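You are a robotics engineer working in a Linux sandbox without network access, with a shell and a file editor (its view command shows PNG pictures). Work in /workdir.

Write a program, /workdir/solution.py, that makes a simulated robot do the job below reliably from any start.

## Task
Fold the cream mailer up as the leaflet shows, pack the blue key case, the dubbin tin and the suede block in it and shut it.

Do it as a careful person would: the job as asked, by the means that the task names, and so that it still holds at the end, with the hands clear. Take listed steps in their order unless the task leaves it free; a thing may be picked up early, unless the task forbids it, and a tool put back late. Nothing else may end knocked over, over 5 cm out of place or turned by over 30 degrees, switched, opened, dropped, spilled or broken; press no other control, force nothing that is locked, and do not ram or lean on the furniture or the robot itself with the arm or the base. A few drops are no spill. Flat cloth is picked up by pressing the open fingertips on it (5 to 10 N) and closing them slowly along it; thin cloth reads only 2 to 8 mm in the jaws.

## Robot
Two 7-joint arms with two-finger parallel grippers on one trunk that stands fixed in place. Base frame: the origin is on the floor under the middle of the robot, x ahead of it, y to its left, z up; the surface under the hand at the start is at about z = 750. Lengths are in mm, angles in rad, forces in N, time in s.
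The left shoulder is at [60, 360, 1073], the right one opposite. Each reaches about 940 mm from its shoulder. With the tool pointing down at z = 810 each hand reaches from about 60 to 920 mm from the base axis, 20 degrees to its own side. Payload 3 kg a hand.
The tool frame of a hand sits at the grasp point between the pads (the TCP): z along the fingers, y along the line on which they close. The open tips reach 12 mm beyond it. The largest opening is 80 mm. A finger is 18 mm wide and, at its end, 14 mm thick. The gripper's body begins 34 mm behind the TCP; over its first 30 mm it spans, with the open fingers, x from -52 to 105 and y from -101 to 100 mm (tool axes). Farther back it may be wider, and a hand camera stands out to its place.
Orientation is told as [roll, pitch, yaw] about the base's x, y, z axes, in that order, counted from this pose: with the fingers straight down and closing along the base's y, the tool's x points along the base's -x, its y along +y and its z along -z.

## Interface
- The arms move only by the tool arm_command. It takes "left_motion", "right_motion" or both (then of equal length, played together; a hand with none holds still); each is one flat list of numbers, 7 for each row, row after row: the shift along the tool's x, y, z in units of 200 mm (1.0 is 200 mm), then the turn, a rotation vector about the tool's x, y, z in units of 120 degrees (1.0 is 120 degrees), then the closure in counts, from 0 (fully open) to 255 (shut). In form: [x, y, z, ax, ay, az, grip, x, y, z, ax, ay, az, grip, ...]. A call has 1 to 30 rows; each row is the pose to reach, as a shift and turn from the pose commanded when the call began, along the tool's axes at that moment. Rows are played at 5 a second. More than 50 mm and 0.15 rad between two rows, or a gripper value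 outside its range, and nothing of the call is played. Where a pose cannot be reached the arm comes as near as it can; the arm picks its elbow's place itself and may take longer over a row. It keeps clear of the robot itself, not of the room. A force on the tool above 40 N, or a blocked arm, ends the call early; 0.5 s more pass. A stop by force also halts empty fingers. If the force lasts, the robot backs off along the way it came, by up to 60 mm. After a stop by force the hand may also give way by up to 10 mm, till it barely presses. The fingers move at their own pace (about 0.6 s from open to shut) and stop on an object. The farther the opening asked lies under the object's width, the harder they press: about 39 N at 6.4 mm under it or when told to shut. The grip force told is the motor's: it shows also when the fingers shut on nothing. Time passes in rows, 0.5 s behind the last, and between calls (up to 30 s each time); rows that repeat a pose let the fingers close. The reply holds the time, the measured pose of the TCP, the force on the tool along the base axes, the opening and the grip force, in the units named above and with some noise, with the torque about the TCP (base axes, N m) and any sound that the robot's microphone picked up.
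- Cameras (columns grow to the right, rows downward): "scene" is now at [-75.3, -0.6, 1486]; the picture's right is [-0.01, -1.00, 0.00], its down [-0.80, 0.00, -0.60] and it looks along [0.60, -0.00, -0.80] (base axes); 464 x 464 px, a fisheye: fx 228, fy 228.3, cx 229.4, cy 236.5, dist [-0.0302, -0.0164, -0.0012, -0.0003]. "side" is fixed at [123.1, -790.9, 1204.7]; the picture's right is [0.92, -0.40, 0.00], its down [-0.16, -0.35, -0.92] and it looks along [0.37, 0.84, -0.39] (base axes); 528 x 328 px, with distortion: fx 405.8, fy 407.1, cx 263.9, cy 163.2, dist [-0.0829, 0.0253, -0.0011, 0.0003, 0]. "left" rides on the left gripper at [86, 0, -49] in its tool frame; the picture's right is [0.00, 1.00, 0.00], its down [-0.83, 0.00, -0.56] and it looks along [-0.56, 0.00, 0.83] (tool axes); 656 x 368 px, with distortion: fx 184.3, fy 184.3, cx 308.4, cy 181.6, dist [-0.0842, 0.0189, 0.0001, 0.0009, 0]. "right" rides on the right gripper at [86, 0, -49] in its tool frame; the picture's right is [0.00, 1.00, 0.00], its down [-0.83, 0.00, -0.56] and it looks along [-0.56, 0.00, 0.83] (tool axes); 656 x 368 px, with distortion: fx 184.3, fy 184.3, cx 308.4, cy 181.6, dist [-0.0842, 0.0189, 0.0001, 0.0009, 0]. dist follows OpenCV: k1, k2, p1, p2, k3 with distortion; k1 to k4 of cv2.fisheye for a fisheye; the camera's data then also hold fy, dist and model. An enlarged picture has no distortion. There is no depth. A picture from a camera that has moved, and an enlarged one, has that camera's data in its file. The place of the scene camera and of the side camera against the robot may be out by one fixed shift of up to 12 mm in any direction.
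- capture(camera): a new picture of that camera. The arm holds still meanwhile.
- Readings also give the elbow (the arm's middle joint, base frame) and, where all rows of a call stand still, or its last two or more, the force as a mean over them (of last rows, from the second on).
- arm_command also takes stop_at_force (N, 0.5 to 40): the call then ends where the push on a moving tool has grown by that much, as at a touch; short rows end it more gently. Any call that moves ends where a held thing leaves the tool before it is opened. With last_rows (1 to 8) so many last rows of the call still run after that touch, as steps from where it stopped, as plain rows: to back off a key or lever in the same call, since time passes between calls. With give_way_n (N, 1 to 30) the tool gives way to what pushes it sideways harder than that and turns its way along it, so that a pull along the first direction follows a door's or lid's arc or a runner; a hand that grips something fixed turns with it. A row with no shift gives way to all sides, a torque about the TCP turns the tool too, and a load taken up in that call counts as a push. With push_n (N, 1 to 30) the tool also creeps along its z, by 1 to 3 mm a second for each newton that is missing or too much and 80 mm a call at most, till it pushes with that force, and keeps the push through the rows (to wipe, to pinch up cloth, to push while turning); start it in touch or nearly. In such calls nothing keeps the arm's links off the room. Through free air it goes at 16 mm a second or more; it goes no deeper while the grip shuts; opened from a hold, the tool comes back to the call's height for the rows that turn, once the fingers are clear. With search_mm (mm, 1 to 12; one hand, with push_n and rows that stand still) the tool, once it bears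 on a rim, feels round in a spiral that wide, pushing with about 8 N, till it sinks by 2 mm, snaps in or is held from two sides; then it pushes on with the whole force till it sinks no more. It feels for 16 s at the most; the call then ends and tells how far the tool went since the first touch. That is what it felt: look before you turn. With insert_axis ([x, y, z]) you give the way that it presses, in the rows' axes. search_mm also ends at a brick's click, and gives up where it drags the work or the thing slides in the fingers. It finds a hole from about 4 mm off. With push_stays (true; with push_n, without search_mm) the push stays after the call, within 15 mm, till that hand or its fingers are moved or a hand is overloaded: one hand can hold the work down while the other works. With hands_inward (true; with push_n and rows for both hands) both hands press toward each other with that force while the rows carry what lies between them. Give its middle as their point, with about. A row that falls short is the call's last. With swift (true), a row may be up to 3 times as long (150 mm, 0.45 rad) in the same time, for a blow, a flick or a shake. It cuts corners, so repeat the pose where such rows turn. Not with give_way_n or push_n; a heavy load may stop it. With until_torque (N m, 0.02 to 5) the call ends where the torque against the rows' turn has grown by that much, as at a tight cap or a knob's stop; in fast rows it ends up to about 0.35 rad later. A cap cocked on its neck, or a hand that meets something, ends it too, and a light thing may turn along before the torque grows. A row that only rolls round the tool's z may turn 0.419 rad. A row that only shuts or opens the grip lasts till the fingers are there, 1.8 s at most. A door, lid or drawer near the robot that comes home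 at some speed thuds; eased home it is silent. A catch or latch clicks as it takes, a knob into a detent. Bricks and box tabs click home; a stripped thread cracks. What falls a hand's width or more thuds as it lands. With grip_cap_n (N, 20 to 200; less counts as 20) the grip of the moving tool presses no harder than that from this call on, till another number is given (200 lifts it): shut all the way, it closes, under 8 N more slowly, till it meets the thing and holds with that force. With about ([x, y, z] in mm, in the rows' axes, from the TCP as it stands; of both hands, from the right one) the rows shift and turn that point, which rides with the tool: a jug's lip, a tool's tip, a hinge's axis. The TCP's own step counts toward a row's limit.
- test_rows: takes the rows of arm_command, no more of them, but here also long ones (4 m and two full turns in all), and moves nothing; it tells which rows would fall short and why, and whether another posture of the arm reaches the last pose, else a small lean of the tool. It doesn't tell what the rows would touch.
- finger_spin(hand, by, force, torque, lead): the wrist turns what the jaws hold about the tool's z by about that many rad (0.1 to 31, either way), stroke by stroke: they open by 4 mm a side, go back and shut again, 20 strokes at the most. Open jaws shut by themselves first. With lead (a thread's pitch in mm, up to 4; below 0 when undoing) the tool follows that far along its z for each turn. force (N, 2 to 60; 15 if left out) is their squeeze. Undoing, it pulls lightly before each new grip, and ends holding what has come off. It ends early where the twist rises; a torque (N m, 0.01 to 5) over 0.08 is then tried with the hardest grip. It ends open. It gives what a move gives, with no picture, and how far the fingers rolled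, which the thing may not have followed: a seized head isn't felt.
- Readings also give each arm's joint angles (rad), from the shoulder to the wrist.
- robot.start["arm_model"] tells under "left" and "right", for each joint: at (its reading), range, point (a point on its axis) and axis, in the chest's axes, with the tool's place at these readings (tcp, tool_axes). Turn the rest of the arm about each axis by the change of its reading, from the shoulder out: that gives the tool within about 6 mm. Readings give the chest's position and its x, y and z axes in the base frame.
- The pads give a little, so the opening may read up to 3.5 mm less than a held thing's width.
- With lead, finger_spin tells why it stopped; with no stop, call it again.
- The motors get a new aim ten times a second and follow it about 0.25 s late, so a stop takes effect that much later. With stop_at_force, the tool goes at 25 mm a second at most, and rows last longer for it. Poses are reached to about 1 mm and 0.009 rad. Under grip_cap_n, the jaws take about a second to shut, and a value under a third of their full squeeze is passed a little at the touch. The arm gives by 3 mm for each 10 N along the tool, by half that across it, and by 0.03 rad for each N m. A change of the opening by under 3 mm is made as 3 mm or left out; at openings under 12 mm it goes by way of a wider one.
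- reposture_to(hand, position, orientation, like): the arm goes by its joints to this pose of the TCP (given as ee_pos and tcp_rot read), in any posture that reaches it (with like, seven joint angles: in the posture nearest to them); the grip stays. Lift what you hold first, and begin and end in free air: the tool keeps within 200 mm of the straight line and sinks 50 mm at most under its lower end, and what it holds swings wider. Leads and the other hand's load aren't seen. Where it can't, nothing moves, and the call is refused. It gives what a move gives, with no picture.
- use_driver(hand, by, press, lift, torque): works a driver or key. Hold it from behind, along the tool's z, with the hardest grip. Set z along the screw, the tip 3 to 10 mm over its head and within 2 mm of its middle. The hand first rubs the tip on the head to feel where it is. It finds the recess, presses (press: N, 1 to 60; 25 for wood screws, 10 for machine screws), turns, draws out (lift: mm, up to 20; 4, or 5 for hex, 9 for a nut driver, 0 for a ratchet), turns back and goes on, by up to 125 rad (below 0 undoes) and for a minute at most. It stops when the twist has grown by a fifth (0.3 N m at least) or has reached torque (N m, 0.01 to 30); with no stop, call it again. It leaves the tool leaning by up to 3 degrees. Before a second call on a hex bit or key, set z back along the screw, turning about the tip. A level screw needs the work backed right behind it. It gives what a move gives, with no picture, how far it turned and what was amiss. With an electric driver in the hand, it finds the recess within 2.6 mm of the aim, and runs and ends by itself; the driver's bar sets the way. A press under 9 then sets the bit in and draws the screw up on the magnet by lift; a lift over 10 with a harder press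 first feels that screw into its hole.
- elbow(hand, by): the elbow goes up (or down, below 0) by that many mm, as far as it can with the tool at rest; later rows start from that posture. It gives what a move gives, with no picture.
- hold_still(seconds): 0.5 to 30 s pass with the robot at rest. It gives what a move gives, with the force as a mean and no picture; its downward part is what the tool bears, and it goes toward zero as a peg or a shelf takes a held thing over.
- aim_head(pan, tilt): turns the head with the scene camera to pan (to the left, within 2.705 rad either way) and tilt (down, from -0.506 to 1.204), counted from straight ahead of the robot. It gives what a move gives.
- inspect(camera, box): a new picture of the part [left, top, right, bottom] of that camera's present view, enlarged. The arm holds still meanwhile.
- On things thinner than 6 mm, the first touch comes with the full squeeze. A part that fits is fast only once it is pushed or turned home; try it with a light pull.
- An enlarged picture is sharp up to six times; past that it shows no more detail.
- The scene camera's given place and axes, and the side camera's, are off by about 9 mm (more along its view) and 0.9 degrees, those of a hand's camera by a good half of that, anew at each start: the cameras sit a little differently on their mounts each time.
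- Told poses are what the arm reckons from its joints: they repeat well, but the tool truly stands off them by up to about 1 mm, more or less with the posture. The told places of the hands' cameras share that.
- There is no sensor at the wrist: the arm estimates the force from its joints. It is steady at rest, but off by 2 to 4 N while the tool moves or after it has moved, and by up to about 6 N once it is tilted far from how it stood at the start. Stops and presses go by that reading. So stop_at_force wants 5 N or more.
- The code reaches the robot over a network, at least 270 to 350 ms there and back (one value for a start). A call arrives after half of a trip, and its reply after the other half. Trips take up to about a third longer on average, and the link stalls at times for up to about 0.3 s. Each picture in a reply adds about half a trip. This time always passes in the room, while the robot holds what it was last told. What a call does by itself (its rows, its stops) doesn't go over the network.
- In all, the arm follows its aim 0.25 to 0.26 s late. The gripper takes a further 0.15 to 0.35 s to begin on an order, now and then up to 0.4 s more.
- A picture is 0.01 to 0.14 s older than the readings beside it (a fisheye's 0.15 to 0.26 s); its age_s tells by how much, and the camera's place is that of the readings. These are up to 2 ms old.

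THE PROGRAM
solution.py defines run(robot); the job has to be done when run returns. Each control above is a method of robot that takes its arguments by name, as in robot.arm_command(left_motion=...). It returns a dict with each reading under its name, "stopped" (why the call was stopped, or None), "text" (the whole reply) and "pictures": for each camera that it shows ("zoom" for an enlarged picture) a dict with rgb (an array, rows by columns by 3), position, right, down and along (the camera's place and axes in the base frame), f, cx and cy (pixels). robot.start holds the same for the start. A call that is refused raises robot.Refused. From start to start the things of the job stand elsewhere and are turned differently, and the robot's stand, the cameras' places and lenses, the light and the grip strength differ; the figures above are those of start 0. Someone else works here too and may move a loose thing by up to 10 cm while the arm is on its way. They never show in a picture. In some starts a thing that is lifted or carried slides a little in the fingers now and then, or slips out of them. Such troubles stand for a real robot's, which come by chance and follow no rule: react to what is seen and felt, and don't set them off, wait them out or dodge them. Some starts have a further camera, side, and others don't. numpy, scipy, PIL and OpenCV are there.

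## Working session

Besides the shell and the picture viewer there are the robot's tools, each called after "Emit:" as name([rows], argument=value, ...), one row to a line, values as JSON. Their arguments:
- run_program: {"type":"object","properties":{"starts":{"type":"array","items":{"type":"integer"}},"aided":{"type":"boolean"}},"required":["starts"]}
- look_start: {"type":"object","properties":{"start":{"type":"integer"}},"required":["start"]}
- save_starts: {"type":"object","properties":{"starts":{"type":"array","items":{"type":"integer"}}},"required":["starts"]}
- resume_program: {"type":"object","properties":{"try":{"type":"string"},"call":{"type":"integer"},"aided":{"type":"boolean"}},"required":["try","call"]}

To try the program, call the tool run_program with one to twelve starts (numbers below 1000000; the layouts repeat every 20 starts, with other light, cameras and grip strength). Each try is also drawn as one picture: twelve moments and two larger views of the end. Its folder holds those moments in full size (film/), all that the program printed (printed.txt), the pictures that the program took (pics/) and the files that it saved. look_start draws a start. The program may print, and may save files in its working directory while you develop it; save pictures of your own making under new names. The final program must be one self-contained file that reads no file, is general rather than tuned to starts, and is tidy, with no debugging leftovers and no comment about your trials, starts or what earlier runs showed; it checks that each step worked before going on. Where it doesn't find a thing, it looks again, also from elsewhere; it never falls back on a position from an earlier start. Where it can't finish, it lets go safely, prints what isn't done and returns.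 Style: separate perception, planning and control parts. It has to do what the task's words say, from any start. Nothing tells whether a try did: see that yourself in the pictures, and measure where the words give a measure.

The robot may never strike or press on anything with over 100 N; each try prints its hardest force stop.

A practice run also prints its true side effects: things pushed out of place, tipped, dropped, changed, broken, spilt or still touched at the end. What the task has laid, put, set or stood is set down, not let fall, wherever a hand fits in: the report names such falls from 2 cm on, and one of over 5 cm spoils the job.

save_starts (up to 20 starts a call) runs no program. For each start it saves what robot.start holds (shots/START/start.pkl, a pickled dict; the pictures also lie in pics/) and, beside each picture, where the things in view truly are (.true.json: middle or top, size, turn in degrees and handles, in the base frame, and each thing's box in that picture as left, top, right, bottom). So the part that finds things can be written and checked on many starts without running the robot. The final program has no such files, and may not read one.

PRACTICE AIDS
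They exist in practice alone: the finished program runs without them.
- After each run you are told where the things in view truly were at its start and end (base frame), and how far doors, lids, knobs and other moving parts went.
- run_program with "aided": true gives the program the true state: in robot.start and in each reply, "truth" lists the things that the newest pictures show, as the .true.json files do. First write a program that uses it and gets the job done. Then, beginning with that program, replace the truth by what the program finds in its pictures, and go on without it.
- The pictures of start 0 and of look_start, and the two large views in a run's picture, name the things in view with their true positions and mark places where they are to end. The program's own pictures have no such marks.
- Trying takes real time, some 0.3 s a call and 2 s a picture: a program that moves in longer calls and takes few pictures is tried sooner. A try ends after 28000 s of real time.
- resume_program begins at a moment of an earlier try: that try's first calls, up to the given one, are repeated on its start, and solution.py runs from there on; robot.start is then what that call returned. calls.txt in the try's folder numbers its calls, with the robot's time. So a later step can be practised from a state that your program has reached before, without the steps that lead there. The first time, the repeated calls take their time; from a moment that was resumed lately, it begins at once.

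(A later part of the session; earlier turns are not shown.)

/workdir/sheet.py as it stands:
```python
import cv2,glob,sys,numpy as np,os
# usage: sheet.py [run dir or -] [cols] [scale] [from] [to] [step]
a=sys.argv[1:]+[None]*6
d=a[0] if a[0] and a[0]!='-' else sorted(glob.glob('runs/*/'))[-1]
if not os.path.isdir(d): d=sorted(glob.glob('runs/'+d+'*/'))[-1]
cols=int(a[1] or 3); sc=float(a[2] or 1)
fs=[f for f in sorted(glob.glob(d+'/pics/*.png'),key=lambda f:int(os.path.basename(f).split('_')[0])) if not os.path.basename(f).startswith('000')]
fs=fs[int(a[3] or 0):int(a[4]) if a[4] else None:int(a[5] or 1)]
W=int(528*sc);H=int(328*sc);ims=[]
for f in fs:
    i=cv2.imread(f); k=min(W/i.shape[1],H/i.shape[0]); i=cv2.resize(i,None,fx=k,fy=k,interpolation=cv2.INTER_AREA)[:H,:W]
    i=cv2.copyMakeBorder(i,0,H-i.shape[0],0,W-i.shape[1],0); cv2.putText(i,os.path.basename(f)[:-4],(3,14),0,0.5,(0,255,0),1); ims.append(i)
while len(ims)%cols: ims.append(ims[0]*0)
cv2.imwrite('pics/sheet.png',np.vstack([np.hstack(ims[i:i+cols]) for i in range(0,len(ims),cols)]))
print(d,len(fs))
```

Emit:
resume_program(try="runs/026_start17", call=79, aided=true)

```text
start 17: the program ran to its end; ended at 257 s after 41 calls; force stops 0; side effects: mailer front is still touched; mailer right side is still touched; mailer right inner is still touched; picture: runs/028_start17/film.png
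truly, at the start (base frame, mm): cream mailer middle [403.0, 3.0, 751.0], turned -91.0 degrees; blue key case middle [623.0, 300.0, 758.0], turned -105.0 degrees; cream mailer inside top [407.0, 3.0, 753.0], turned -91.0 degrees; dubbin tin middle [423.0, -266.0, 758.0], turned 6.0 degrees; suede block middle [618.0, -174.0, 758.0], turned -155.0 degrees; cream mailer left back ear middle [490.0, 117.0, 751.0], turned to 0.0 degrees (shut 90.0, open 0.0); cream mailer left inner wall middle [405.0, 194.0, 751.0], turned to 0.0 degrees (shut 90.0, open 0.0); cream mailer left wall top middle [404.0, 161.0, 751.0], turned to 0.0 degrees (shut 90.0, open 0.0); cream mailer left outer wall middle [404.0, 127.0, 751.0], turned to -0.0 degrees (shut 90.0, open 0.0); cream mailer left lid wing middle [577.0, 105.0, 751.0], turned to 0.0 degrees (shut 90.0, open 0.0); cream mailer back wall middle [490.0, 2.0, 751.0], turned to -0.0 degrees (shut 90.0, open 0.0); cream mailer left front ear middle [318.0, 118.0, 751.0], turned to -0.0 degrees (shut 90.0, open 0.0); cream mailer lid middle [575.0, 1.0, 751.0], turned to -0.0 degrees (shut 90.0, open 0.0); cream mailer tuck flap middle [657.0, 0.0, 751.0], turned to -0.0 degrees (shut 90.0, open 0.0); leaflet middle [775.0, -69.0, 895.0], turned -100.0 degrees; cream mailer front wall middle [316.0, 4.0, 751.0], turned to 0.0 degrees (shut 90.0, open 0.0)
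truly, at the end (base frame, mm): cream mailer middle [476.0, -2.0, 751.0], turned -90.0 degrees; blue key case middle [623.0, 300.0, 758.0], turned -105.0 degrees; cream mailer inside top [480.0, -2.0, 753.0], turned -90.0 degrees; dubbin tin middle [600.0, -330.0, 758.0], turned 6.0 degrees; suede block middle [618.0, -174.0, 758.0], turned -155.0 degrees; cream mailer right inner wall middle [476.0, -73.0, 795.0], turned to 110.3 degrees (shut 90.0, open 0.0); cream mailer right outer wall middle [476.0, -95.0, 782.0], turned to 89.4 degrees (shut 90.0, open 0.0); cream mailer right wall top middle [476.0, -94.0, 816.0], turned to 31.7 degrees (shut 90.0, open 0.0); cream mailer right front ear middle [444.0, -92.0, 781.0], turned to 89.5 degrees (shut 90.0, open 0.0); cream mailer left front ear middle [443.0, 91.0, 781.0], turned to 84.1 degrees (shut 90.0, open 0.0); cream mailer right back ear middle [518.0, -92.0, 787.0], turned to 89.3 degrees (shut 90.0, open 0.0); cream mailer front wall middle [419.0, -2.0, 782.0], turned to 89.2 degrees (shut 90.0, open 0.0); cream mailer left outer wall middle [475.0, 122.0, 752.0], turned to 0.7 degrees (shut 90.0, open 0.0); cream mailer left back ear middle [518.0, 94.0, 787.0], turned to 77.8 degrees (shut 90.0, open 0.0); cream mailer back wall middle [542.0, -2.0, 781.0], turned to 71.1 degrees (shut 90.0, open 0.0); cream mailer left wall top middle [475.0, 156.0, 752.0], turned to 0.1 degrees (shut 90.0, open 0.0)
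truly, parts that move: cream mailer left back ear turns from 90 (shut) to 0 (open) degrees: 0 at the start, -6.6 to 151 on the way, 77.8 at the end; cream mailer left inner wall turns from 90 (shut) to 0 (open) degrees: 0 at the start, 0 to 0.2 on the way, 0.2 at the end; cream mailer left wall top turns from 90 (shut) to 0 (open) degrees: 0 at the start, -0.2 to 0.1 on the way, 0.1 at the end; cream mailer left outer wall turns from 90 (shut) to 0 (open) degrees: -0 at the start, -0 to 11.5 on the way, 0.7 at the end; cream mailer left lid wing turns from 90 (shut) to 0 (open) degrees: 0 at the start, 0 to 0.2 on the way, 0.2 at the end; cream mailer back wall turns from 90 (shut) to 0 (open) degrees: -0 at the start, -0 to 81.3 on the way, 71.1 at the end; cream mailer left front ear turns from 90 (shut) to 0 (open) degrees: -0 at the start, -1.7 to 164 on the way, 84.1 at the end; cream mailer lid turns from 90 (shut) to 0 (open) degrees: -0 at the start, -0 to 0.3 on the way, 0.3 at the end
(-1 -2 -0)
215 be off: (0 0 2) y-89 t0 B=67 F=70 lb=78 rb=77 lf=-1 rf=85 | L[-62.2 -16.4 92.7](-1 1 -0)
frame [471.8  -0.4 750. ] -89.25
218 fe0: (-0 0 2) y-89 t0 F=70 lb=78 rb=77 lf=-1 rf=85 | L[-129.6 -84.5 17.0](-1 -1 -1)
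220 fe45: (-0 2 3) y-90 t1 F=82 rO=1 lb=78 rb=77 lf=37 rf=85 | L[-130.6 -41.9 21.4](-1 -1 -2)
221 fe90: (-0 2 5) y-90 t2 F=83 rO=1 lb=78 rb=77 lf=90 rf=85 | L[-102.6 -23.8 28.8](-2 -2 -1)
223 fe135: (-0 2 2) y-90 t0 F=78 lb=78 rb=77 lf=139 rf=85 | L[-75.6 -25.5 28.2](-1 1 -0)
224 fe160: (-0 2 2) y-90 t0 B=67 F=74 lb=78 rb=77 lf=164 rf=85 | L[-65.5 -39.2 24.8](-1 1 -1)
226 fe off: (-0 2 2) y-90 t0 F=73 lb=78 rb=77 lf=84 rf=85 | L[-115.0 -30.5 77.2](-2 0 -2)
frame [474.1  -0.3 750. ] -90.02
229 : (1 -0 1) y-90 t0 lb=78 rb=77 lf=84 rf=85 | L[-180.1 -49.8 139.4](-1 0 0) R[201.8 -2.8 119.3](-1 1 -0)
frame [474.   -0.7 750. ] -90.0
233 holdF w 3.0: (-2 1 2) y-90 t0 B=69 F=90 lb=77 rb=77 lf=84 | L[-59.8 -55.7 37.1](-0 1 2)
233 : (-2 1 2) y-90 t0 B=69 F=90 lb=77 rb=77 lf=84 | L[-59.8 -55.7 37.1](-0 1 2) R[201.4 -2.8 119.3](-1 1 -1)
frame [474.7   1.  750. ] -90.06
240 tipped: (-2 -1 20) y-90 t12 B=69 F=90 lO=11 lb=77 lf=84 rf=85 | L[-66.5 -56.8 43.4](-0 1 1) R[238.5 -10.3 45.9](-2 2 -2)
241 under: (-3 -1 20) y-90 t11 B=69 F=90 lO=11 lb=77 lf=84 rf=85 | L[-66.7 -56.7 43.5](-2 1 0) R[215.3 -10.6 44.2](-3 2 -1)
242 level: (-0 0 2) y-90 t0 B=69 F=90 rI=8 lO=0 rO=20 rT=9 lb=77 rb=77 lf=84 rf=85 | L[-58.7 -56.4 37.4](-3 -1 4) R[205.0 -10.6 44.2](0 0 -1)
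245 O up: (-0 0 2) y-90 t0 F=89 rI=5 lO=0 rO=90 rT=6 lb=77 rb=90 lf=84 rf=89 | L[-58.6 -56.4 37.3](-1 0 2) R[94.2 -10.0 106.1](0 2 -1)
247 top: (-0 0 1) y-90 t0 F=89 rI=22 lO=0 rO=90 rT=61 lb=77 rb=100 lf=84 rf=90 | L[-58.5 -56.4 37.3](1 0 3) R[80.8 -10.2 63.7](1 -0 4)
250 I 40 w 40.8 f 1.3: (-0 0 1) y-90 t0 B=69 F=89 rI=91 lO=0 rO=90 rT=38 lb=77 rb=93 lf=84 rf=90 | L[-58.7 -56.5 37.3](-2 -1 0) R[73.8 -9.8 40.6](0 1 7)
252 I 80 w 34.6 f 17.1: (1 0 1) y-90 t0 B=70 F=89 rI=108 lO=0 rO=89 rT=31 lb=77 rb=89 lf=84 rf=89 | L[-57.5 -56.5 37.3](1 1 -0) R[78.4 -9.6 34.8](-13 -2 25)
255 shut w 33.5 f 17.6: (3 1 1) y-90 t0 B=70 F=89 rI=110 lO=0 rO=89 rT=31 lb=77 rb=89 lf=84 rf=89 | L[-55.8 -56.4 37.1](9 3 -4) R[80.5 -9.2 33.9](-12 -2 28)
255 : (3 1 2) y-90 t0 B=70 F=89 rI=110 lO=0 rO=89 rT=31 lb=77 rb=89 lf=84 rf=89 | L[-55.8 -56.4 37.1](9 3 -4) R[80.5 -9.2 33.9](-12 -2 28)
255 : (3 1 1) y-90 t0 B=71 F=89 rI=110 lO=0 rO=89 rT=31 lb=77 rb=89 lf=84 rf=89 | L[-55.8 -56.4 37.1](9 3 -4) R[80.5 -9.2 33.9](-12 -2 28)
```

```bash
cd /workdir; head -c -2900 $(ls -d runs/*/ | tail -1)printed.txt; python sheet.py - 2 1.3 -4
```

```text
178 : (470 0 2) y-90 t0 B=67 F=69 lb=-6 rb=77 rf=-1 | L[470.2 202.0 6.1](-4 -1 18) R[453.7 -61.6 92.3](2 1 -0)
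178 : (0 0 2) y-90 t0 B=67 F=69 lb=-6 rb=77 rf=-1 | L[-202.0 0.2 6.1](1 -4 18) R[61.6 -16.3 92.3](-1 2 -0)
frame [469.8   0.  750. ] -90.0
184 fe0: (0 0 2) y-90 t0 F=69 lb=-6 rb=77 rf=-1 | R[130.1 -84.9 17.1](-2 -1 1)
186 fe45: (0 2 3) y-89 t1 F=81 lO=1 lb=-6 rb=77 rf=37 | R[130.7 -42.6 21.5](1 2 0)
187 fe90: (0 2 4) y-89 t2 F=82 lO=1 lb=-6 rb=77 rf=90 | R[102.6 -25.4 28.0](2 1 -0)
189 fe135: (0 2 2) y-89 t0 F=78 lb=-6 rb=77 rf=140 | R[75.1 -25.6 28.3](0 1 -0)
190 fe160: (0 2 2) y-89 t0 B=67 F=74 lb=-6 rb=77 rf=163 | R[65.8 -39.9 25.6](0 3 0)
192 fe off: (0 2 2) y-89 t0 F=73 lb=-6 rb=77 rf=85 | R[115.7 -31.1 77.3](-1 2 -2)
frame [471.9  -0.1 750. ] -89.2
196 : (-0 0 1) y-90 t0 lb=-6 rb=77 rf=85 | L[-202.3 0.8 119.7](-1 0 -1) R[199.6 -30.5 120.2](0 3 1)
frame [471.7   0.  750. ] runs/028_start17/ 4
```

```bash
cd /workdir; ls; ls dev; cat dev/lib.py
```

```text
dev
mk.sh
pics
runs
sheet.py
shots
solution.py
start0
e1.py
e2.py
e3.py
e4.py
e5.py
e6.py
e7.py
e8.py
e9.py
geo.py
ik.py
lib.py
ops.py
ops2.py
ops3.py
rect.py
top.py
import numpy as np, cv2, time
from scipy.spatial.transform import Rotation as Rot
np.set_printoptions(precision=1, suppress=True, linewidth=200)
D=np.radians
R0=np.diag([-1.,1,-1])
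TIP=12.0
def rx(a): return Rot.from_rotvec([D(a),0,0]).as_matrix()
def ry(a): return Rot.from_rotvec([0,D(a),0]).as_matrix()
def rz(a): return Rot.from_rotvec([0,0,D(a)]).as_matrix()
def ori(az,lean=0,side=0): return rz(az)@ry(-lean)@rx(side)@np.diag([1.,-1,-1])
def rpy2R(e): return Rot.from_euler('xyz',e).as_matrix()@R0
def R2rpy(R): return Rot.from_matrix(R@R0).as_euler('xyz')
def counts(w): return float(np.clip(255*(1-w/80),0,255))
def cproj(c,P):
    d=np.asarray(P,float)-c['position']; x=d@c['right']; y=d@c['down']; z=d@c['along']
    fy=c.get('fy',c['f'])
    if c.get('model')=='fisheye':
        r=np.hypot(x,y); th=np.arctan2(r,z); k=c['dist']; t=th*(1+k[0]*th**2+k[1]*th**4+k[2]*th**6+k[3]*th**8)
        return np.stack([c['cx']+c['f']*t*x/r,c['cy']+fy*t*y/r],-1)
    x=x/z;y=y/z
    if 'dist' in c:
        k1,k2,p1,p2,k3=c['dist']; r2=x*x+y*y; s=1+k1*r2+k2*r2**2+k3*r2**3
        x,y=x*s+2*p1*x*y+p2*(r2+2*x*x),y*s+p1*(r2+2*y*y)+2*p2*x*y
    return np.stack([c['cx']+c['f']*x,c['cy']+fy*y],-1)
PARTS={'':(0,0),'back wall':(0,87),'front wall':(0,-86.7),'lid':(0,172.2),'tuck flap':(0,254),
 'left inner wall':(-191.1,0),'right inner wall':(191.1,0),'left outer wall':(-124.1,0),'right outer wall':(124.1,0),
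 'left wall top':(-157.6,0),'right wall top':(157.6,0),'left lid wing':(-104.6,173),'right lid wing':(104.6,173),
 'left back ear':(-115,85.5),'right back ear':(115,85.5),'left front ear':(-115,-85.5),'right front ear':(115,-85.5)}
SHORT={'back wall':'B','front wall':'F','lid':'L','tuck flap':'T','left inner wall':'lI','right inner wall':'rI','left outer wall':'lO','right outer wall':'rO','left wall top':'lT','right wall top':'rT','left lid wing':'lW','right lid wing':'rW','left back ear':'lb','right back ear':'rb','left front ear':'lf','right front ear':'rf'}
class Bot:
    def __init__(s,robot):
        s.r=robot; s.last=robot.start; s.cmd={}; s.g={}; s.cams=dict(robot.start.get('pictures',{}))
        for h in ('left','right'): s.sync(h); s.g[h]=s.last[h+'_grip_width']
        s.o=np.array([0,0,750.]); s.M=np.eye(3); s.th={}
        s.note(s.last)
    def note(s,r):
        s.last=r
        s.fresh={t['name'].replace('cream mailer','').strip():t for t in r.get('truth',[])}
        s.th.update(s.fresh)
        return r
    def sync(s,h): s.cmd[h]=(np.array(s.last[h+'_ee_pos'],float),rpy2R(s.last[h+'_tcp_rot']))
    def frame_flat(s):
        A=np.array([PARTS[n] for n in s.fresh if n in PARTS]);B=np.array([s.fresh[n]['centre'][:2] for n in s.fresh if n in PARTS])
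        a=A-A.mean(0);b=B-B.mean(0); y=np.degrees(np.arctan2((a[:,0]*b[:,1]-a[:,1]*b[:,0]).sum(),(a*b).sum()))
        s.M=rz(y); s.o=np.r_[B.mean(0)-s.M[:2,:2]@A.mean(0),750]; s.yaw=y
        print('frame',s.o,round(y,2))
    def frame(s):
        PV={'back wall':(0,56.5),'front wall':(0,-56.5),'left outer wall':(-93.2,0),'right outer wall':(93.2,0)}
        m=s.fresh['']; A=[(0,0)]+[PV[n] for n in PV if n in s.fresh]; B=[m['centre'][:2]]+[s.fresh[n]['pivot'][:2] for n in PV if n in s.fresh]
        A=np.array(A,float);B=np.array(B,float);a=A-A.mean(0);b=B-B.mean(0)
        y=m['yaw']
        if len(A)>3:
            y2=np.degrees(np.arctan2((a[:,0]*b[:,1]-a[:,1]*b[:,0]).sum(),(a*b).sum())); y+=np.clip((y2-y+180)%360-180,-.5,.5)*.6
        s.M=rz(y); s.o=np.r_[B.mean(0)-s.M[:2,:2]@A.mean(0),750]; s.yaw=y
        print('frame',s.o,round(y,2))
    def P(s,p,R,off=(0,0,TIP)):
        "pose whose tool point off stands at p (mailer frame)"
        Rw=s.M@R; return (s.o+s.M@np.array(p,float)-Rw@np.array(off,float),Rw)
    def tip(s,h):
        R=rpy2R(s.last[h+'_tcp_rot']); return s.M.T@(np.array(s.last[h+'_ee_pos'])+R[:,2]*TIP-s.o)
    def go(s,h,pose,like=None):
        kw={} if like is None else dict(like=like)
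        s.note(s.r.reposture_to(hand=h,position=[float(v) for v in pose[0]],orientation=[float(v) for v in R2rpy(pose[1])],**kw)); s.sync(h)
    def path(s,h,wps,v,w):
        rows=[];p0,Ra=s.cmd[h];g=s.g[h]
        for wp in wps:
            if isinstance(wp,(int,float)): g=wp; rows.append((p0,Ra,g)); continue
            p1,Rb=wp[:2]
            if len(wp)>2: g=wp[2]
            rv=Rot.from_matrix(Ra.T@Rb).as_rotvec()
            n=max(1,int(np.ceil(max(np.linalg.norm(p1-p0)/(v/5),np.linalg.norm(rv)/(w/5))-1e-6)))
            for i in range(1,n+1): rows.append((p0+(p1-p0)*i/n,Ra@Rot.from_rotvec(rv*i/n).as_matrix(),g))
            p0,Ra=p1,Rb
        return rows
    def move(s,left=None,right=None,v=200,w=0.7,**kw):
        rows={h:s.path(h,x,v,w) for h,x in (('left',left),('right',right)) if x}
        n=max(map(len,rows.values()))
        for h in rows: rows[h]+=[rows[h][-1]]*(n-len(rows[h]))
        for i in range(0,n,30):
            a={}
            for h in rows:
                p0,Ra=s.cmd[h]; a[h+'_motion']=[float(x) for p,R,g in rows[h][i:i+30] for x in (*(Ra.T@(p-p0)/200),*(Rot.from_matrix(Ra.T@R).as_rotvec()/D(120)),counts(g))]
            r=s.note(s.r.arm_command(**a,**kw))
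            for h in rows:
                p,R,g=rows[h][i:i+30][-1]; s.cmd[h]=(p,R); s.g[h]=g
                e=np.linalg.norm(p-r[h+'_ee_pos'])
                if r['stopped'] or 'push_n' in kw or h+' hand out of reach' in r['text']:
                    if not (kw.get('stop_at_force') or 'push_n' in kw): print('  !!',h,'err %.1f'%e,(r['stopped'] or '')[:60],[l[40:200] for l in r['text'].split('\n') if 'reach' in l or 'leant' in l])
                    s.sync(h)
            if r['stopped'] and not kw.get('stop_at_force') and getattr(s,'strict',1): s.show('STOP'); raise SystemExit('stop')
            if r['stopped']: return r
            if 'out of reach' in r['text']: raise SystemExit('reach')
        return r
    def F(s,h): return s.M.T@np.array(s.last[h+'_contact_force'])
    def show(s,tag='',hands='lr'):
        f=s.fresh; m=f.get('')
        v=lambda a:'['+' '.join('%.1f'%x for x in a)+']'; vi=lambda a:'('+' '.join('%.0f'%x for x in a)+')'
        ms='' if not m else '%s y%d t%s'%(vi(s.M.T@(np.array(m['centre'])-s.o)),m['yaw'],m['tilt'])
        ex=[l for l in s.last['text'].split('\n') if 'sound' in l or 'hear' in l or 'click' in l or 'leant' in l]
        print('%.0f %s:'%(s.last.get('time_s',0),tag),ms,' '.join('%s=%d'%(SHORT[n],f[n]['now']) for n in SHORT if n in f and abs(f[n]['now'])>0.6),'|',*[h[0].upper()+v(s.tip(h))+vi(s.F(h)) for h in ('left','right') if h[0] in hands],*ex)
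    def snap(s,cam='side',at=(0,0,30),r=200,tag=''):
        if cam not in s.cams or cam in s.cmd: s.cams[cam]=s.r.capture(camera=cam)['pictures'][cam]
        c=s.cams[cam]; P=s.o+s.M@np.array(at,float); u,v=cproj(c,P); H,W=c['rgb'].shape[:2]
        k=c['f']*r/np.linalg.norm(P-c['position']); kv=k*H/W
        last=s.last; u=np.clip(u,5,W-5); v=np.clip(v,5,H-5)
        s.note(s.r.inspect(camera=cam,box=[int(max(0,u-k)),int(max(0,v-kv)),int(min(W,u+k)),int(min(H,v+kv))]))
        if 'left_ee_pos' not in s.last: s.last=last
        s.show(tag)
def both(**k): return k
```

```bash
cd /workdir; cat dev/ops2.py dev/ops3.py dev/e9.py
```

```text
def at(b,h,p,R,w=None,off=(0,0,12)):
    q=b.P(p,R,off); return q if w is None else q+(w,)
def up(b,h,dz=90):
    p,R=b.cmd[h]; return (p+[0,0,dz],R)
def joints(b):
    print('   q',*[np.degrees(b.last[h+'_joint angles']).round().astype(int) for h in ('left','right')])
def press(b,h,p,az,lean=-8,w=70,depth=6,z0=70):
    R=ori(az,lean); off=(8*np.sign(-lean),0,12)
    b.move(**{h:[b.P((*p,z0),R)+(w,),b.P((*p,9),R,off)]})
    b.move(**{h:[b.P((*p,z),R,off) for z in (6,4.5,3,1.5,3-depth/2-1,3-depth)]}); b.show('press',h[0])
def carry(b,h,xy,yaw,v=25):
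    "take the blank along to a new place"
    p,R=b.cmd[h]; pl=b.M.T@(p-b.o); Rl=b.M.T@R; d=(yaw-b.yaw+180)%360-180
    n=int((abs(D(d))*(np.hypot(*pl[:2])+40)+np.linalg.norm(np.array(xy)-b.o[:2]))/(v/5))+1; w=[]
    for k in np.r_[.25,.75,np.arange(1.5,n,1),n]/n:
        M=rz(b.yaw+d*k); o=b.o+k*np.r_[np.array(xy)-b.o[:2],0]; w.append((o+M@pl,M@Rl))
    b.move(**{h:w}); b.o,b.M,b.yaw=o,M,yaw; b.show('carried',h[0])
def ang(b,n): return b.th[n]['now']
def pry(b,h,H,az,L,camaz,t0,tilt,z0=60,depth=6,more=2,gap=6,a=15):
    "one finger holds the parent panel, the other one's pad lifts the flap by its edge"
    sg=1 if (camaz-az)%360==270 else -1
    u=np.array([np.cos(D(az)),np.sin(D(az)),0]); H=np.array([*H,0.])
    R=lambda t: ori(camaz,0,t*sg)
    e=L*np.cos(D(t0)); w0=min(80,e+a+3)
    fl=lambda r,z,t: b.P(H+u*(e+r)+[0,0,z],R(t),(0,-sg*w0/2,12))
    b.move(**{h:[fl(gap,z0,-3.5)+(w0,),fl(gap,7,-3.5)]},grip_cap_n=200)
    b.move(**{h:[fl(gap,z,-3.5) for z in (4.5,3,1.8,.6)]+[fl(r,.6,-3.5) for r in (4,2,0,-1.5)]+[fl(-1.5,z,t) for z,t in((.3,-2.5),(0,-1.5),(-depth/3,-.7),(-2*depth/3,0),(-depth,0))]})
    f=b.F(h)[2]
    if f<21: p,R1=b.cmd[h]; b.move(**{h:[(p-[0,0,(23-f)/2.3],R1)]*2})
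    b.show('down',h[0])
    p,R1=b.cmd[h]; b.move(**{h:[(p-[0,0,.05*k],R1,w0-5) for k in range(1,5)]},grip_cap_n=20); w=b.last[h+'_grip_width']; b.show('shut %.1f %.1f %.1f'%(w0,w,b.last[h+'_finger_force']),h[0])
    off=np.array([0,sg*(w/2+11),9]); p,R1=b.cmd[h]; piv=b.M.T@(p+R1@off-b.o)
    at=lambda t: b.P(piv-[0,0,more*min(t/20,1)],R(t),off)+(w-(4 if t<10 else 7 if t<22 else 10 if t<30 else 13),)
    b.move(**{h:[at(t) for t in (2,5,8,12,16,20,24,28,32,36) if t<=tilt]}); w=b.last[h+'_grip_width']; b.show('tilt %d w %.1f %.1f'%(tilt,w,b.last[h+'_finger_force']),h[0])
    p,R1=b.cmd[h]
    b.move(**{h:[(p+[0,0,2],R1,w+3),(p+[0,0,8],R1),(p+[0,0,14],R1),fl(gap+2,45,0)+(w0,)]},grip_cap_n=200); b.show('off',h[0])
def e3(a): return np.array([0,np.cos(D(a)),np.sin(D(a))])
def chain(B,L,T,s):
    "point s along the outer face of back wall, lid and tuck flap"
    p=np.array([0,56.5,1.5]); a=0
    for l,t in ((60.8,B),(110,L),(1e9,T)):
        a+=t; d=min(l,s); p=p+d*e3(a); s-=d
        if s<=0: return p+1.5*e3(a-90)
def back(b,h,t0,x=-40):
    w=44
    edge=chain(0,0,t0,224.8)[1]
    rear=lambda p,w,t=0,hh=0: b.P(p,ori(0,0,t),(0,-w/2,12-hh))+(w,)
    b.move(**{h:[rear((x,edge+7,60),w+14,-2),rear((x,edge+7,6),w+14,-2)]})
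    b.move(**{h:[rear((x,edge+7,z),w+14,-2) for z in (3,1.2)]+[rear((x,edge-3,1.2),w+14,-2)]}); b.show('under',h[0])
    b.move(**{h:[rear((x,edge-9,3),w+14,0)]+[rear(chain(B,min(10,B+4),t0+6,209)+[x,0,0],w if B>4 else w+14,0,17.5) for B in (0,3,6,10,15,22,30,38,45,52,60,68,75)]}); b.show('B75',h[0])
    b.move(**{h:[rear(chain(B,10,t0+5,s)+[x,0,0],w,t) for B,t,s in ((85,-5,196),(95,-15,196),(105,-28,198),(112,-37,200),(118,-42,200))]}); b.show('B118',h[0])
    front=lambda p,t: b.P(p,ori(0,0,t),(0,12,12))+(0,)
    b.move(**{h:[rear(chain(118,10,t0+5,200)+[x,0,0],w,-42) for w in (33,22,11,0,0,0)]}); b.show('closed',h[0])
    b.move(**{h:[front(chain(B,L,0,s)+[xx,0,0],t) for B,L,s,t,xx in ((118,8,165,-42,x),(120,6,125,-42,-30),(124,3,85,-38,0),(130,0,54,-28,20))]},v=120); b.show('B130',h[0])
    for B in (138,144,150,155):
        b.move(**{h:[front(chain(B,0,0,53)+[20,0,0],-20)]*2},v=12); b.show('B%d'%B,h[0])
        if b.F(h)[2]>24: break
    b.move(**{h:[front(chain(B,0,0,s)+[20,0,0],t) for B,s,t in ((135,53,-25),(115,55,-40),(95,60,-52))]+[front((20,130,110),-40),front((150,150,200),0)]},v=120); b.show('rel',h[0])
def fpt(t,r): return np.array([0,-56.5,1.5])+r*e3(180-t)+1.5*e3(270-t)
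def front(b,h,t0,x=35):
    P=lambda p,lean,hh=0: b.P(p+np.array([x,0,0]),ori(-90,lean),(-9,0,12-hh))+(0,)
    E=fpt(t0,60.3)
    b.move(**{h:[P(E+[0,-12,80],-10,15),P(E+[0,-8,0],-15,15)]})
    for ts in ((t0,t0+5,t0+12,t0+20,t0+30),(65,75)):
        b.move(**{h:[P(fpt(t,60.3),-15,np.interp(t,[t0,70],[15,11])) for t in ts]},v=80); b.show('F%d'%ts[-1],h[0])
    b.move(**{h:[P(fpt(t,50),np.interp(t,[90,130],[-15,0])) for t in (85,95,105,115,123,130)]},v=80); b.show('F130',h[0])
    for t in (138,144,150,155):
        b.move(**{h:[P(fpt(t,52),0)]*2},v=12); b.show('F%d'%t,h[0])
        if b.F(h)[2]>24: break
    b.move(**{h:[P(fpt(t,52),0) for t in (130,110,90)]+[P(fpt(70,52)+[0,-8,0],0),P(fpt(70,52)+[0,-8,60],0)]},v=100); b.show('rel',h[0])
def item(b,n):
    t=b.th[n]; return np.array(t['centre'][:2]),t['yaw']
def park(b,h,n,xy):
    c,y=item(b,n); az=(y-180+90)%180+90 if n!='dubbin tin' else 180
    R=ori(az); W=lambda p,z,w:(np.array([*p,750+z+12.]),R,w)
    b.move(**{h:[W(c,90,76),W(c,20,76),W(c,3,76),0]},grip_cap_n=20)
    b.move(**{h:[W(c,60,0),W(xy,60,0),W(xy,15,0),W(xy,3.5,0),76,W(xy,120,76)]})
def hook(b,h,x,t0,camaz=0):
    sg=1 if camaz==0 else -1; R=ori(camaz)
    def at(t,r,w=None):
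        k=(18+3*np.cos(D(t)))/np.tan(D(t))+3*np.sin(D(t)); w=k if w is None else w
        return b.P(fpt(t,r)+[x,0,0],R,(0,sg*w/2,12-18))+(w,)
    w0=62; E=fpt(t0,60.3)
    fr=lambda y,z,w: b.P((x,y,z),R,(0,sg*w/2,12))+(w,)
    b.move(**{h:[fr(E[1]-6,60,w0),fr(E[1]-6,10,w0),fr(E[1]-6,4.5,w0)]},grip_cap_n=20)
    b.move(**{h:[fr(E[1]+8,4.5,48)]*3}); b.show('hooked',h[0])
    for ts in ((35,45),(58,75)):
        b.move(**{h:[at(t,46) for t in ts for _ in (0,1)]}); b.show('hook %d w %.1f f %.1f'%(ts[-1],b.last[h+'_grip_width'],b.last[h+'_finger_force']),h[0])
    b.move(**{h:[at(90,46)[:2]+(0,)]*4+[at(90,39)[:2]]}); b.show('pinch w %.1f f %.1f'%(b.last[h+'_grip_width'],b.last[h+'_finger_force']),h[0])
def carry(b,h,xy,yaw,v=120,lift=2):
    p,R=b.cmd[h]; pl=b.M.T@(p-b.o); Rl=b.M.T@R; d=(yaw-b.yaw+180)%360-180
    n=int((abs(D(d))*250+np.linalg.norm(np.array(xy)-b.o[:2]))/(v/5))+1; w=[]
    for k in np.r_[0,.3,np.arange(1,n),n-.3,n]/n:
        M=rz(b.yaw+d*k); o=b.o+k*np.r_[np.array(xy)-b.o[:2],0]; w.append((o+M@pl+[0,0,lift],M@Rl))
    b.move(**{h:w+[(o+M@pl,M@Rl)]}); b.o,b.M,b.yaw=o,M,yaw; b.show('carried',h[0])
def overF(b,h,x):
    R=ori(0); w=36
    P=lambda t,r: b.P(fpt(t,r)+[x,0,0],R,(0,w/2,12))+(w,)
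    b.move(**{h:[P(t,r) for t,r in ((70,40),(85,48),(95,50),(105,50),(115,50),(123,50),(130,50))]},v=80); b.show('F130',h[0])
    for t in (138,144,149,153):
        b.move(**{h:[P(t,50)]*2},v=15); b.show('F%d'%t,h[0])
        if b.F(h)[2]>20: break
    b.move(**{h:[P(t,50) for t in (130,110,90,70)]+[b.P((x,-70,110),R)]},v=100); b.show('rel',h[0])
def pinchF(b,h,x,t,camaz=0,lean=0,zt=30):
    R=ori(camaz,lean); P=lambda t,r,w: b.P(fpt(t,r)+[x,0,0]+1.5*e3(90-t),R)+(w,)
    b.move(**{h:[P(t,110,50),P(t,zt+15,50),P((t+90)/2,zt,50),P(90,zt,0),0]},grip_cap_n=20); b.show('pinchF w %.1f'%b.last[h+'_grip_width'],h[0])
def letgo(b,h,w=40,dz=100):
    b.move(**{h:[w,up(b,h,dz)]})
def turnF(b,h,ts):
    "turn the pinched front wall about its crease"
    p,R=b.cmd[h]; H=b.o+b.M@[0,-56.5,1.5]; w=[]
    for t in ts:
        Q=b.M@rx(90-t)@b.M.T; w.append((H+Q@(p-H),Q@R))
    b.move(**{h:w}); b.show('turnF %d'%ts[-1],h[0])
def overF(b,h,x,t0):
    w=30
    P=lambda t,r,dz=0: b.P(fpt(t,r)+[x,0,dz],ori(0,0,max(0,min(33,97-t))),(0,w/2,12))+(w,)
    b.move(**{h:[P(t0-8,52,40),P(t0-8,52)]})
    b.move(**{h:[P(t,52) for t in (t0,t0+8,75,85,95,105,115,123,130)]},v=80); b.show('F130',h[0])
    for t in (138,144,150,155):
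        b.move(**{h:[P(t,52)]*2},v=15); b.show('F%d'%t,h[0])
        if b.F(h)[2]>12: break
    b.move(**{h:[P(t,52) for t in (130,110,97)]+[b.P((x,-62,60),ori(0)),b.P((x,-62,110),ori(0))]},v=100); b.show('rel',h[0])
def mo(s,az,lean=0,side=0): return ori(az,lean,side) if s>0 else ori(180-az,lean,-side)
def earpt(t,a,r,hh,front):
    "outer face of a right ear whose wall stands at t"
    e=e3(t); n=e3(t+90); ex=np.array([1.,0,0]); d=np.cos(D(a))*ex+np.sin(D(a))*n; o=np.sin(D(a))*ex-np.cos(D(a))*n
    p=np.array([90,56.5,1.5])+hh*e+r*d+1.5*o
    return p*[1,-1,1] if front else p
BE=[(-5,18,-28,2,40,29),(25,0,-29,0,40,29),(55,-17,-30,-2,40,29),(85,-35,-26,-6,40,32),(100,-48,-20,-8,40,35),(115,-60,-15,-7,40,36),(130,-70,-12,-5,40,36),(145,-82,-11,-3,40,36),(160,-90,-12,-6,40,35)]
def backear(b,h,s,tB,amax=155):
    T=np.array(BE,float); w=76
    def P(a,d=(0,0,0)):
        az,lean,side,r,hh=[np.interp(a,T[:,0],T[:,i]) for i in range(1,6)]
        return b.P((earpt(tB,a,r,hh,0)+d)*[s,1,1],mo(s,az,lean,side),(-8,-s*w/2,9))+(w,)
    b.move(**{h:[P(-5,(55,8,90)),P(-5,(35,8,4)),P(-5,(0,7,0))]}); b.show('be0',h[0])
    for As in ((-5,10,25,40,55,70,85),(100,115,130),(140,148,amax)):
        b.move(**{h:[P(a) for a in As]},v=100); b.show('be%d'%As[-1],h[0])
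    b.move(**{h:[P(140),P(125),P(110),P(100,(0,-5,10)),P(100,(0,-10,50))]}); b.show('be off',h[0])
def frontear(b,h,s,tF,amax=160):
    def P(a,d=(0,0,0)):
        lean=np.interp(a,[0,45,100],[-22,-18,0]); side=np.interp(a,[0,45,100,140],[0,-25,-26,-14])
        k=np.array([np.clip(np.sin(D(a))*4,-1,1)*14,-np.clip(np.cos(D(a))*4,-1,1)*9])
        return b.P((earpt(76,a,40,np.interp(a,[0,90],[24,28]),1)+d)*[s,1,1],mo(s,-90,lean,side),(k[1],s*k[0],8))+(0,)
    b.move(**{h:[P(0,(0,-25,80)),P(0,(0,-14,0))]}); b.show('fe0',h[0])
    for As in ((0,15,30,45),(60,75,90),(105,120,135),(150,amax)):
        b.move(**{h:[P(a) for a in As]},v=100); b.show('fe%d'%As[-1],h[0])
    b.move(**{h:[P(a) for a in (140,120,100,85)]+[P(80,(6,0,50))]}); b.show('fe off',h[0])
def wallpt(O,T,I,r):
    "outer face of the right inner wall"
    e=lambda a:np.array([np.cos(D(a)),0,np.sin(D(a))])
    return np.array([93.2,0,1.5])+61*e(O)+6.8*e(O+T)+r*e(O+T+I)+1.5*e(O+T+I-90)
def holdF(b,h,s,t,x=-60,lean=-30,zt=36):
    R=mo(-s,0,lean); P=lambda t,r,w,d=0: b.P(fpt(t,r)+[s*(x-d*.5),0,d]+1.5*e3(90-t),R)+(w,)
    b.move(**{h:[P(t,zt,50,90),P(t,zt,50,25),P((t+90)/2,zt,50),P(90,zt,0),0,0,0]},grip_cap_n=200); b.show('holdF w %.1f'%b.last[h+'_grip_width'],h[0])

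def roll(b,h,g,s,y=-10,stop=None):
    p0,R0_=b.cmd[g]; H=b.o+b.M@[-93*s,0,0]
    def tip(r): Q=b.M@ry(-r*s)@b.M.T; return (H+Q@(p0-H),Q@R0_)
    def P(p,tilt,off,w): return b.P((np.array(p)+[0,y,0])*[s,1,1],mo(s,-90,0,-tilt),(0,s*off[0],12-off[1]))+(w,)
    ramp=lambda p: P(p,42,(16,12),0)
    b.move(**{g:[tip(r) for r in (4,8,12)],h:[ramp((235,0,110)),ramp((235,0,66))]}); b.show('tipped')
    b.move(**{h:[ramp((212,0,64))]}); b.show('under')
    b.move(**{g:[tip(r) for r in (9,6,3,0)],h:[ramp((x,0,64)) for x in (210,208,205,201)]}); b.show('level')
    b.move(**{h:[ramp(wallpt(*a,57.5)) for a in ((35,4,3),(45,5,4),(53,6,5))]+[P(wallpt(*a,45),t,(14,0),0) for a,t in (((65,6,5),42),((78,6,5),38),((90,8,6),32))]},v=120); b.show('O up')
    b.move(**{h:[P(wallpt(*a,45),t,(14+w/2,0),w) for a,t,w in (((90,15,8),28,16),((90,22,10),25,32),((90,30,10),22,48),((90,45,10),20,52),((90,60,10),17,52),((90,72,10),14,52))]},v=120); b.show('top')
    if stop: stop()
    for A in ((((90,88,12),37,8,52),((90,90,25),39,3,48),((90,90,40),40,0,41)),(((90,90,55),40,0,33),((90,90,70),40,0,24),((90,90,80),40,0,17))):
        b.move(**{h:[P(wallpt(*a,r),t,(w/2,0),w) for a,r,t,w in A for _ in (0,1)]},grip_cap_n=20); b.show('I %d w %.1f f %.1f'%(A[-1][0][2],b.last[h+'_grip_width'],b.last[h+'_finger_force']))
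        if stop: stop()
    b.move(**{h:[P((89.7,0,22),0,(0,0),0)]*8}); b.show('shut w %.1f f %.1f'%(b.last[h+'_grip_width'],b.last[h+'_finger_force']))
def run(robot):
    b=Bot(robot); b.snap('scene',r=330);b.o[:2]=470,0;b.M=rz(-90); b.snap('scene',at=(70,0,30),r=100); b.frame(); p,R=b.cmd['left']; b.cmd['left']=(p-[0,0,6],R)
    frontear(b,'right',1,72); b.frame()
    b.move(right=[b.P((180,-30,120),ori(-90)),b.P((200,-30,120),ori(-45))],left=[up(b,'left',10),up(b,'left',120)])
    b.snap('scene',at=(-70,0,30),r=100); b.frame()
    press(b,'right',(210,0),0,-20,depth=6)
    backear(b,'left',-1,78); b.frame()
    frontear(b,'left',-1,70); b.frame()
    b.move(left=[b.P((-180,-30,120),ori(-90)),b.P((-180,-50,140),ori(-135))],right=[up(b,'right',10),up(b,'right',120)])
    b.snap('scene',at=(0,-20,30),r=150); b.frame()
    holdF(b,'left',1,ang(b,'front wall'))
    b.snap('scene',at=(110,0,30),r=100); b.frame()
    b.move(right=[b.P((240,-10,140),ori(-90))])
    roll(b,'right','left',1)
    b.snap('side',at=(60,0,30),r=150); b.snap('right',at=(90,0,50),r=90)
```

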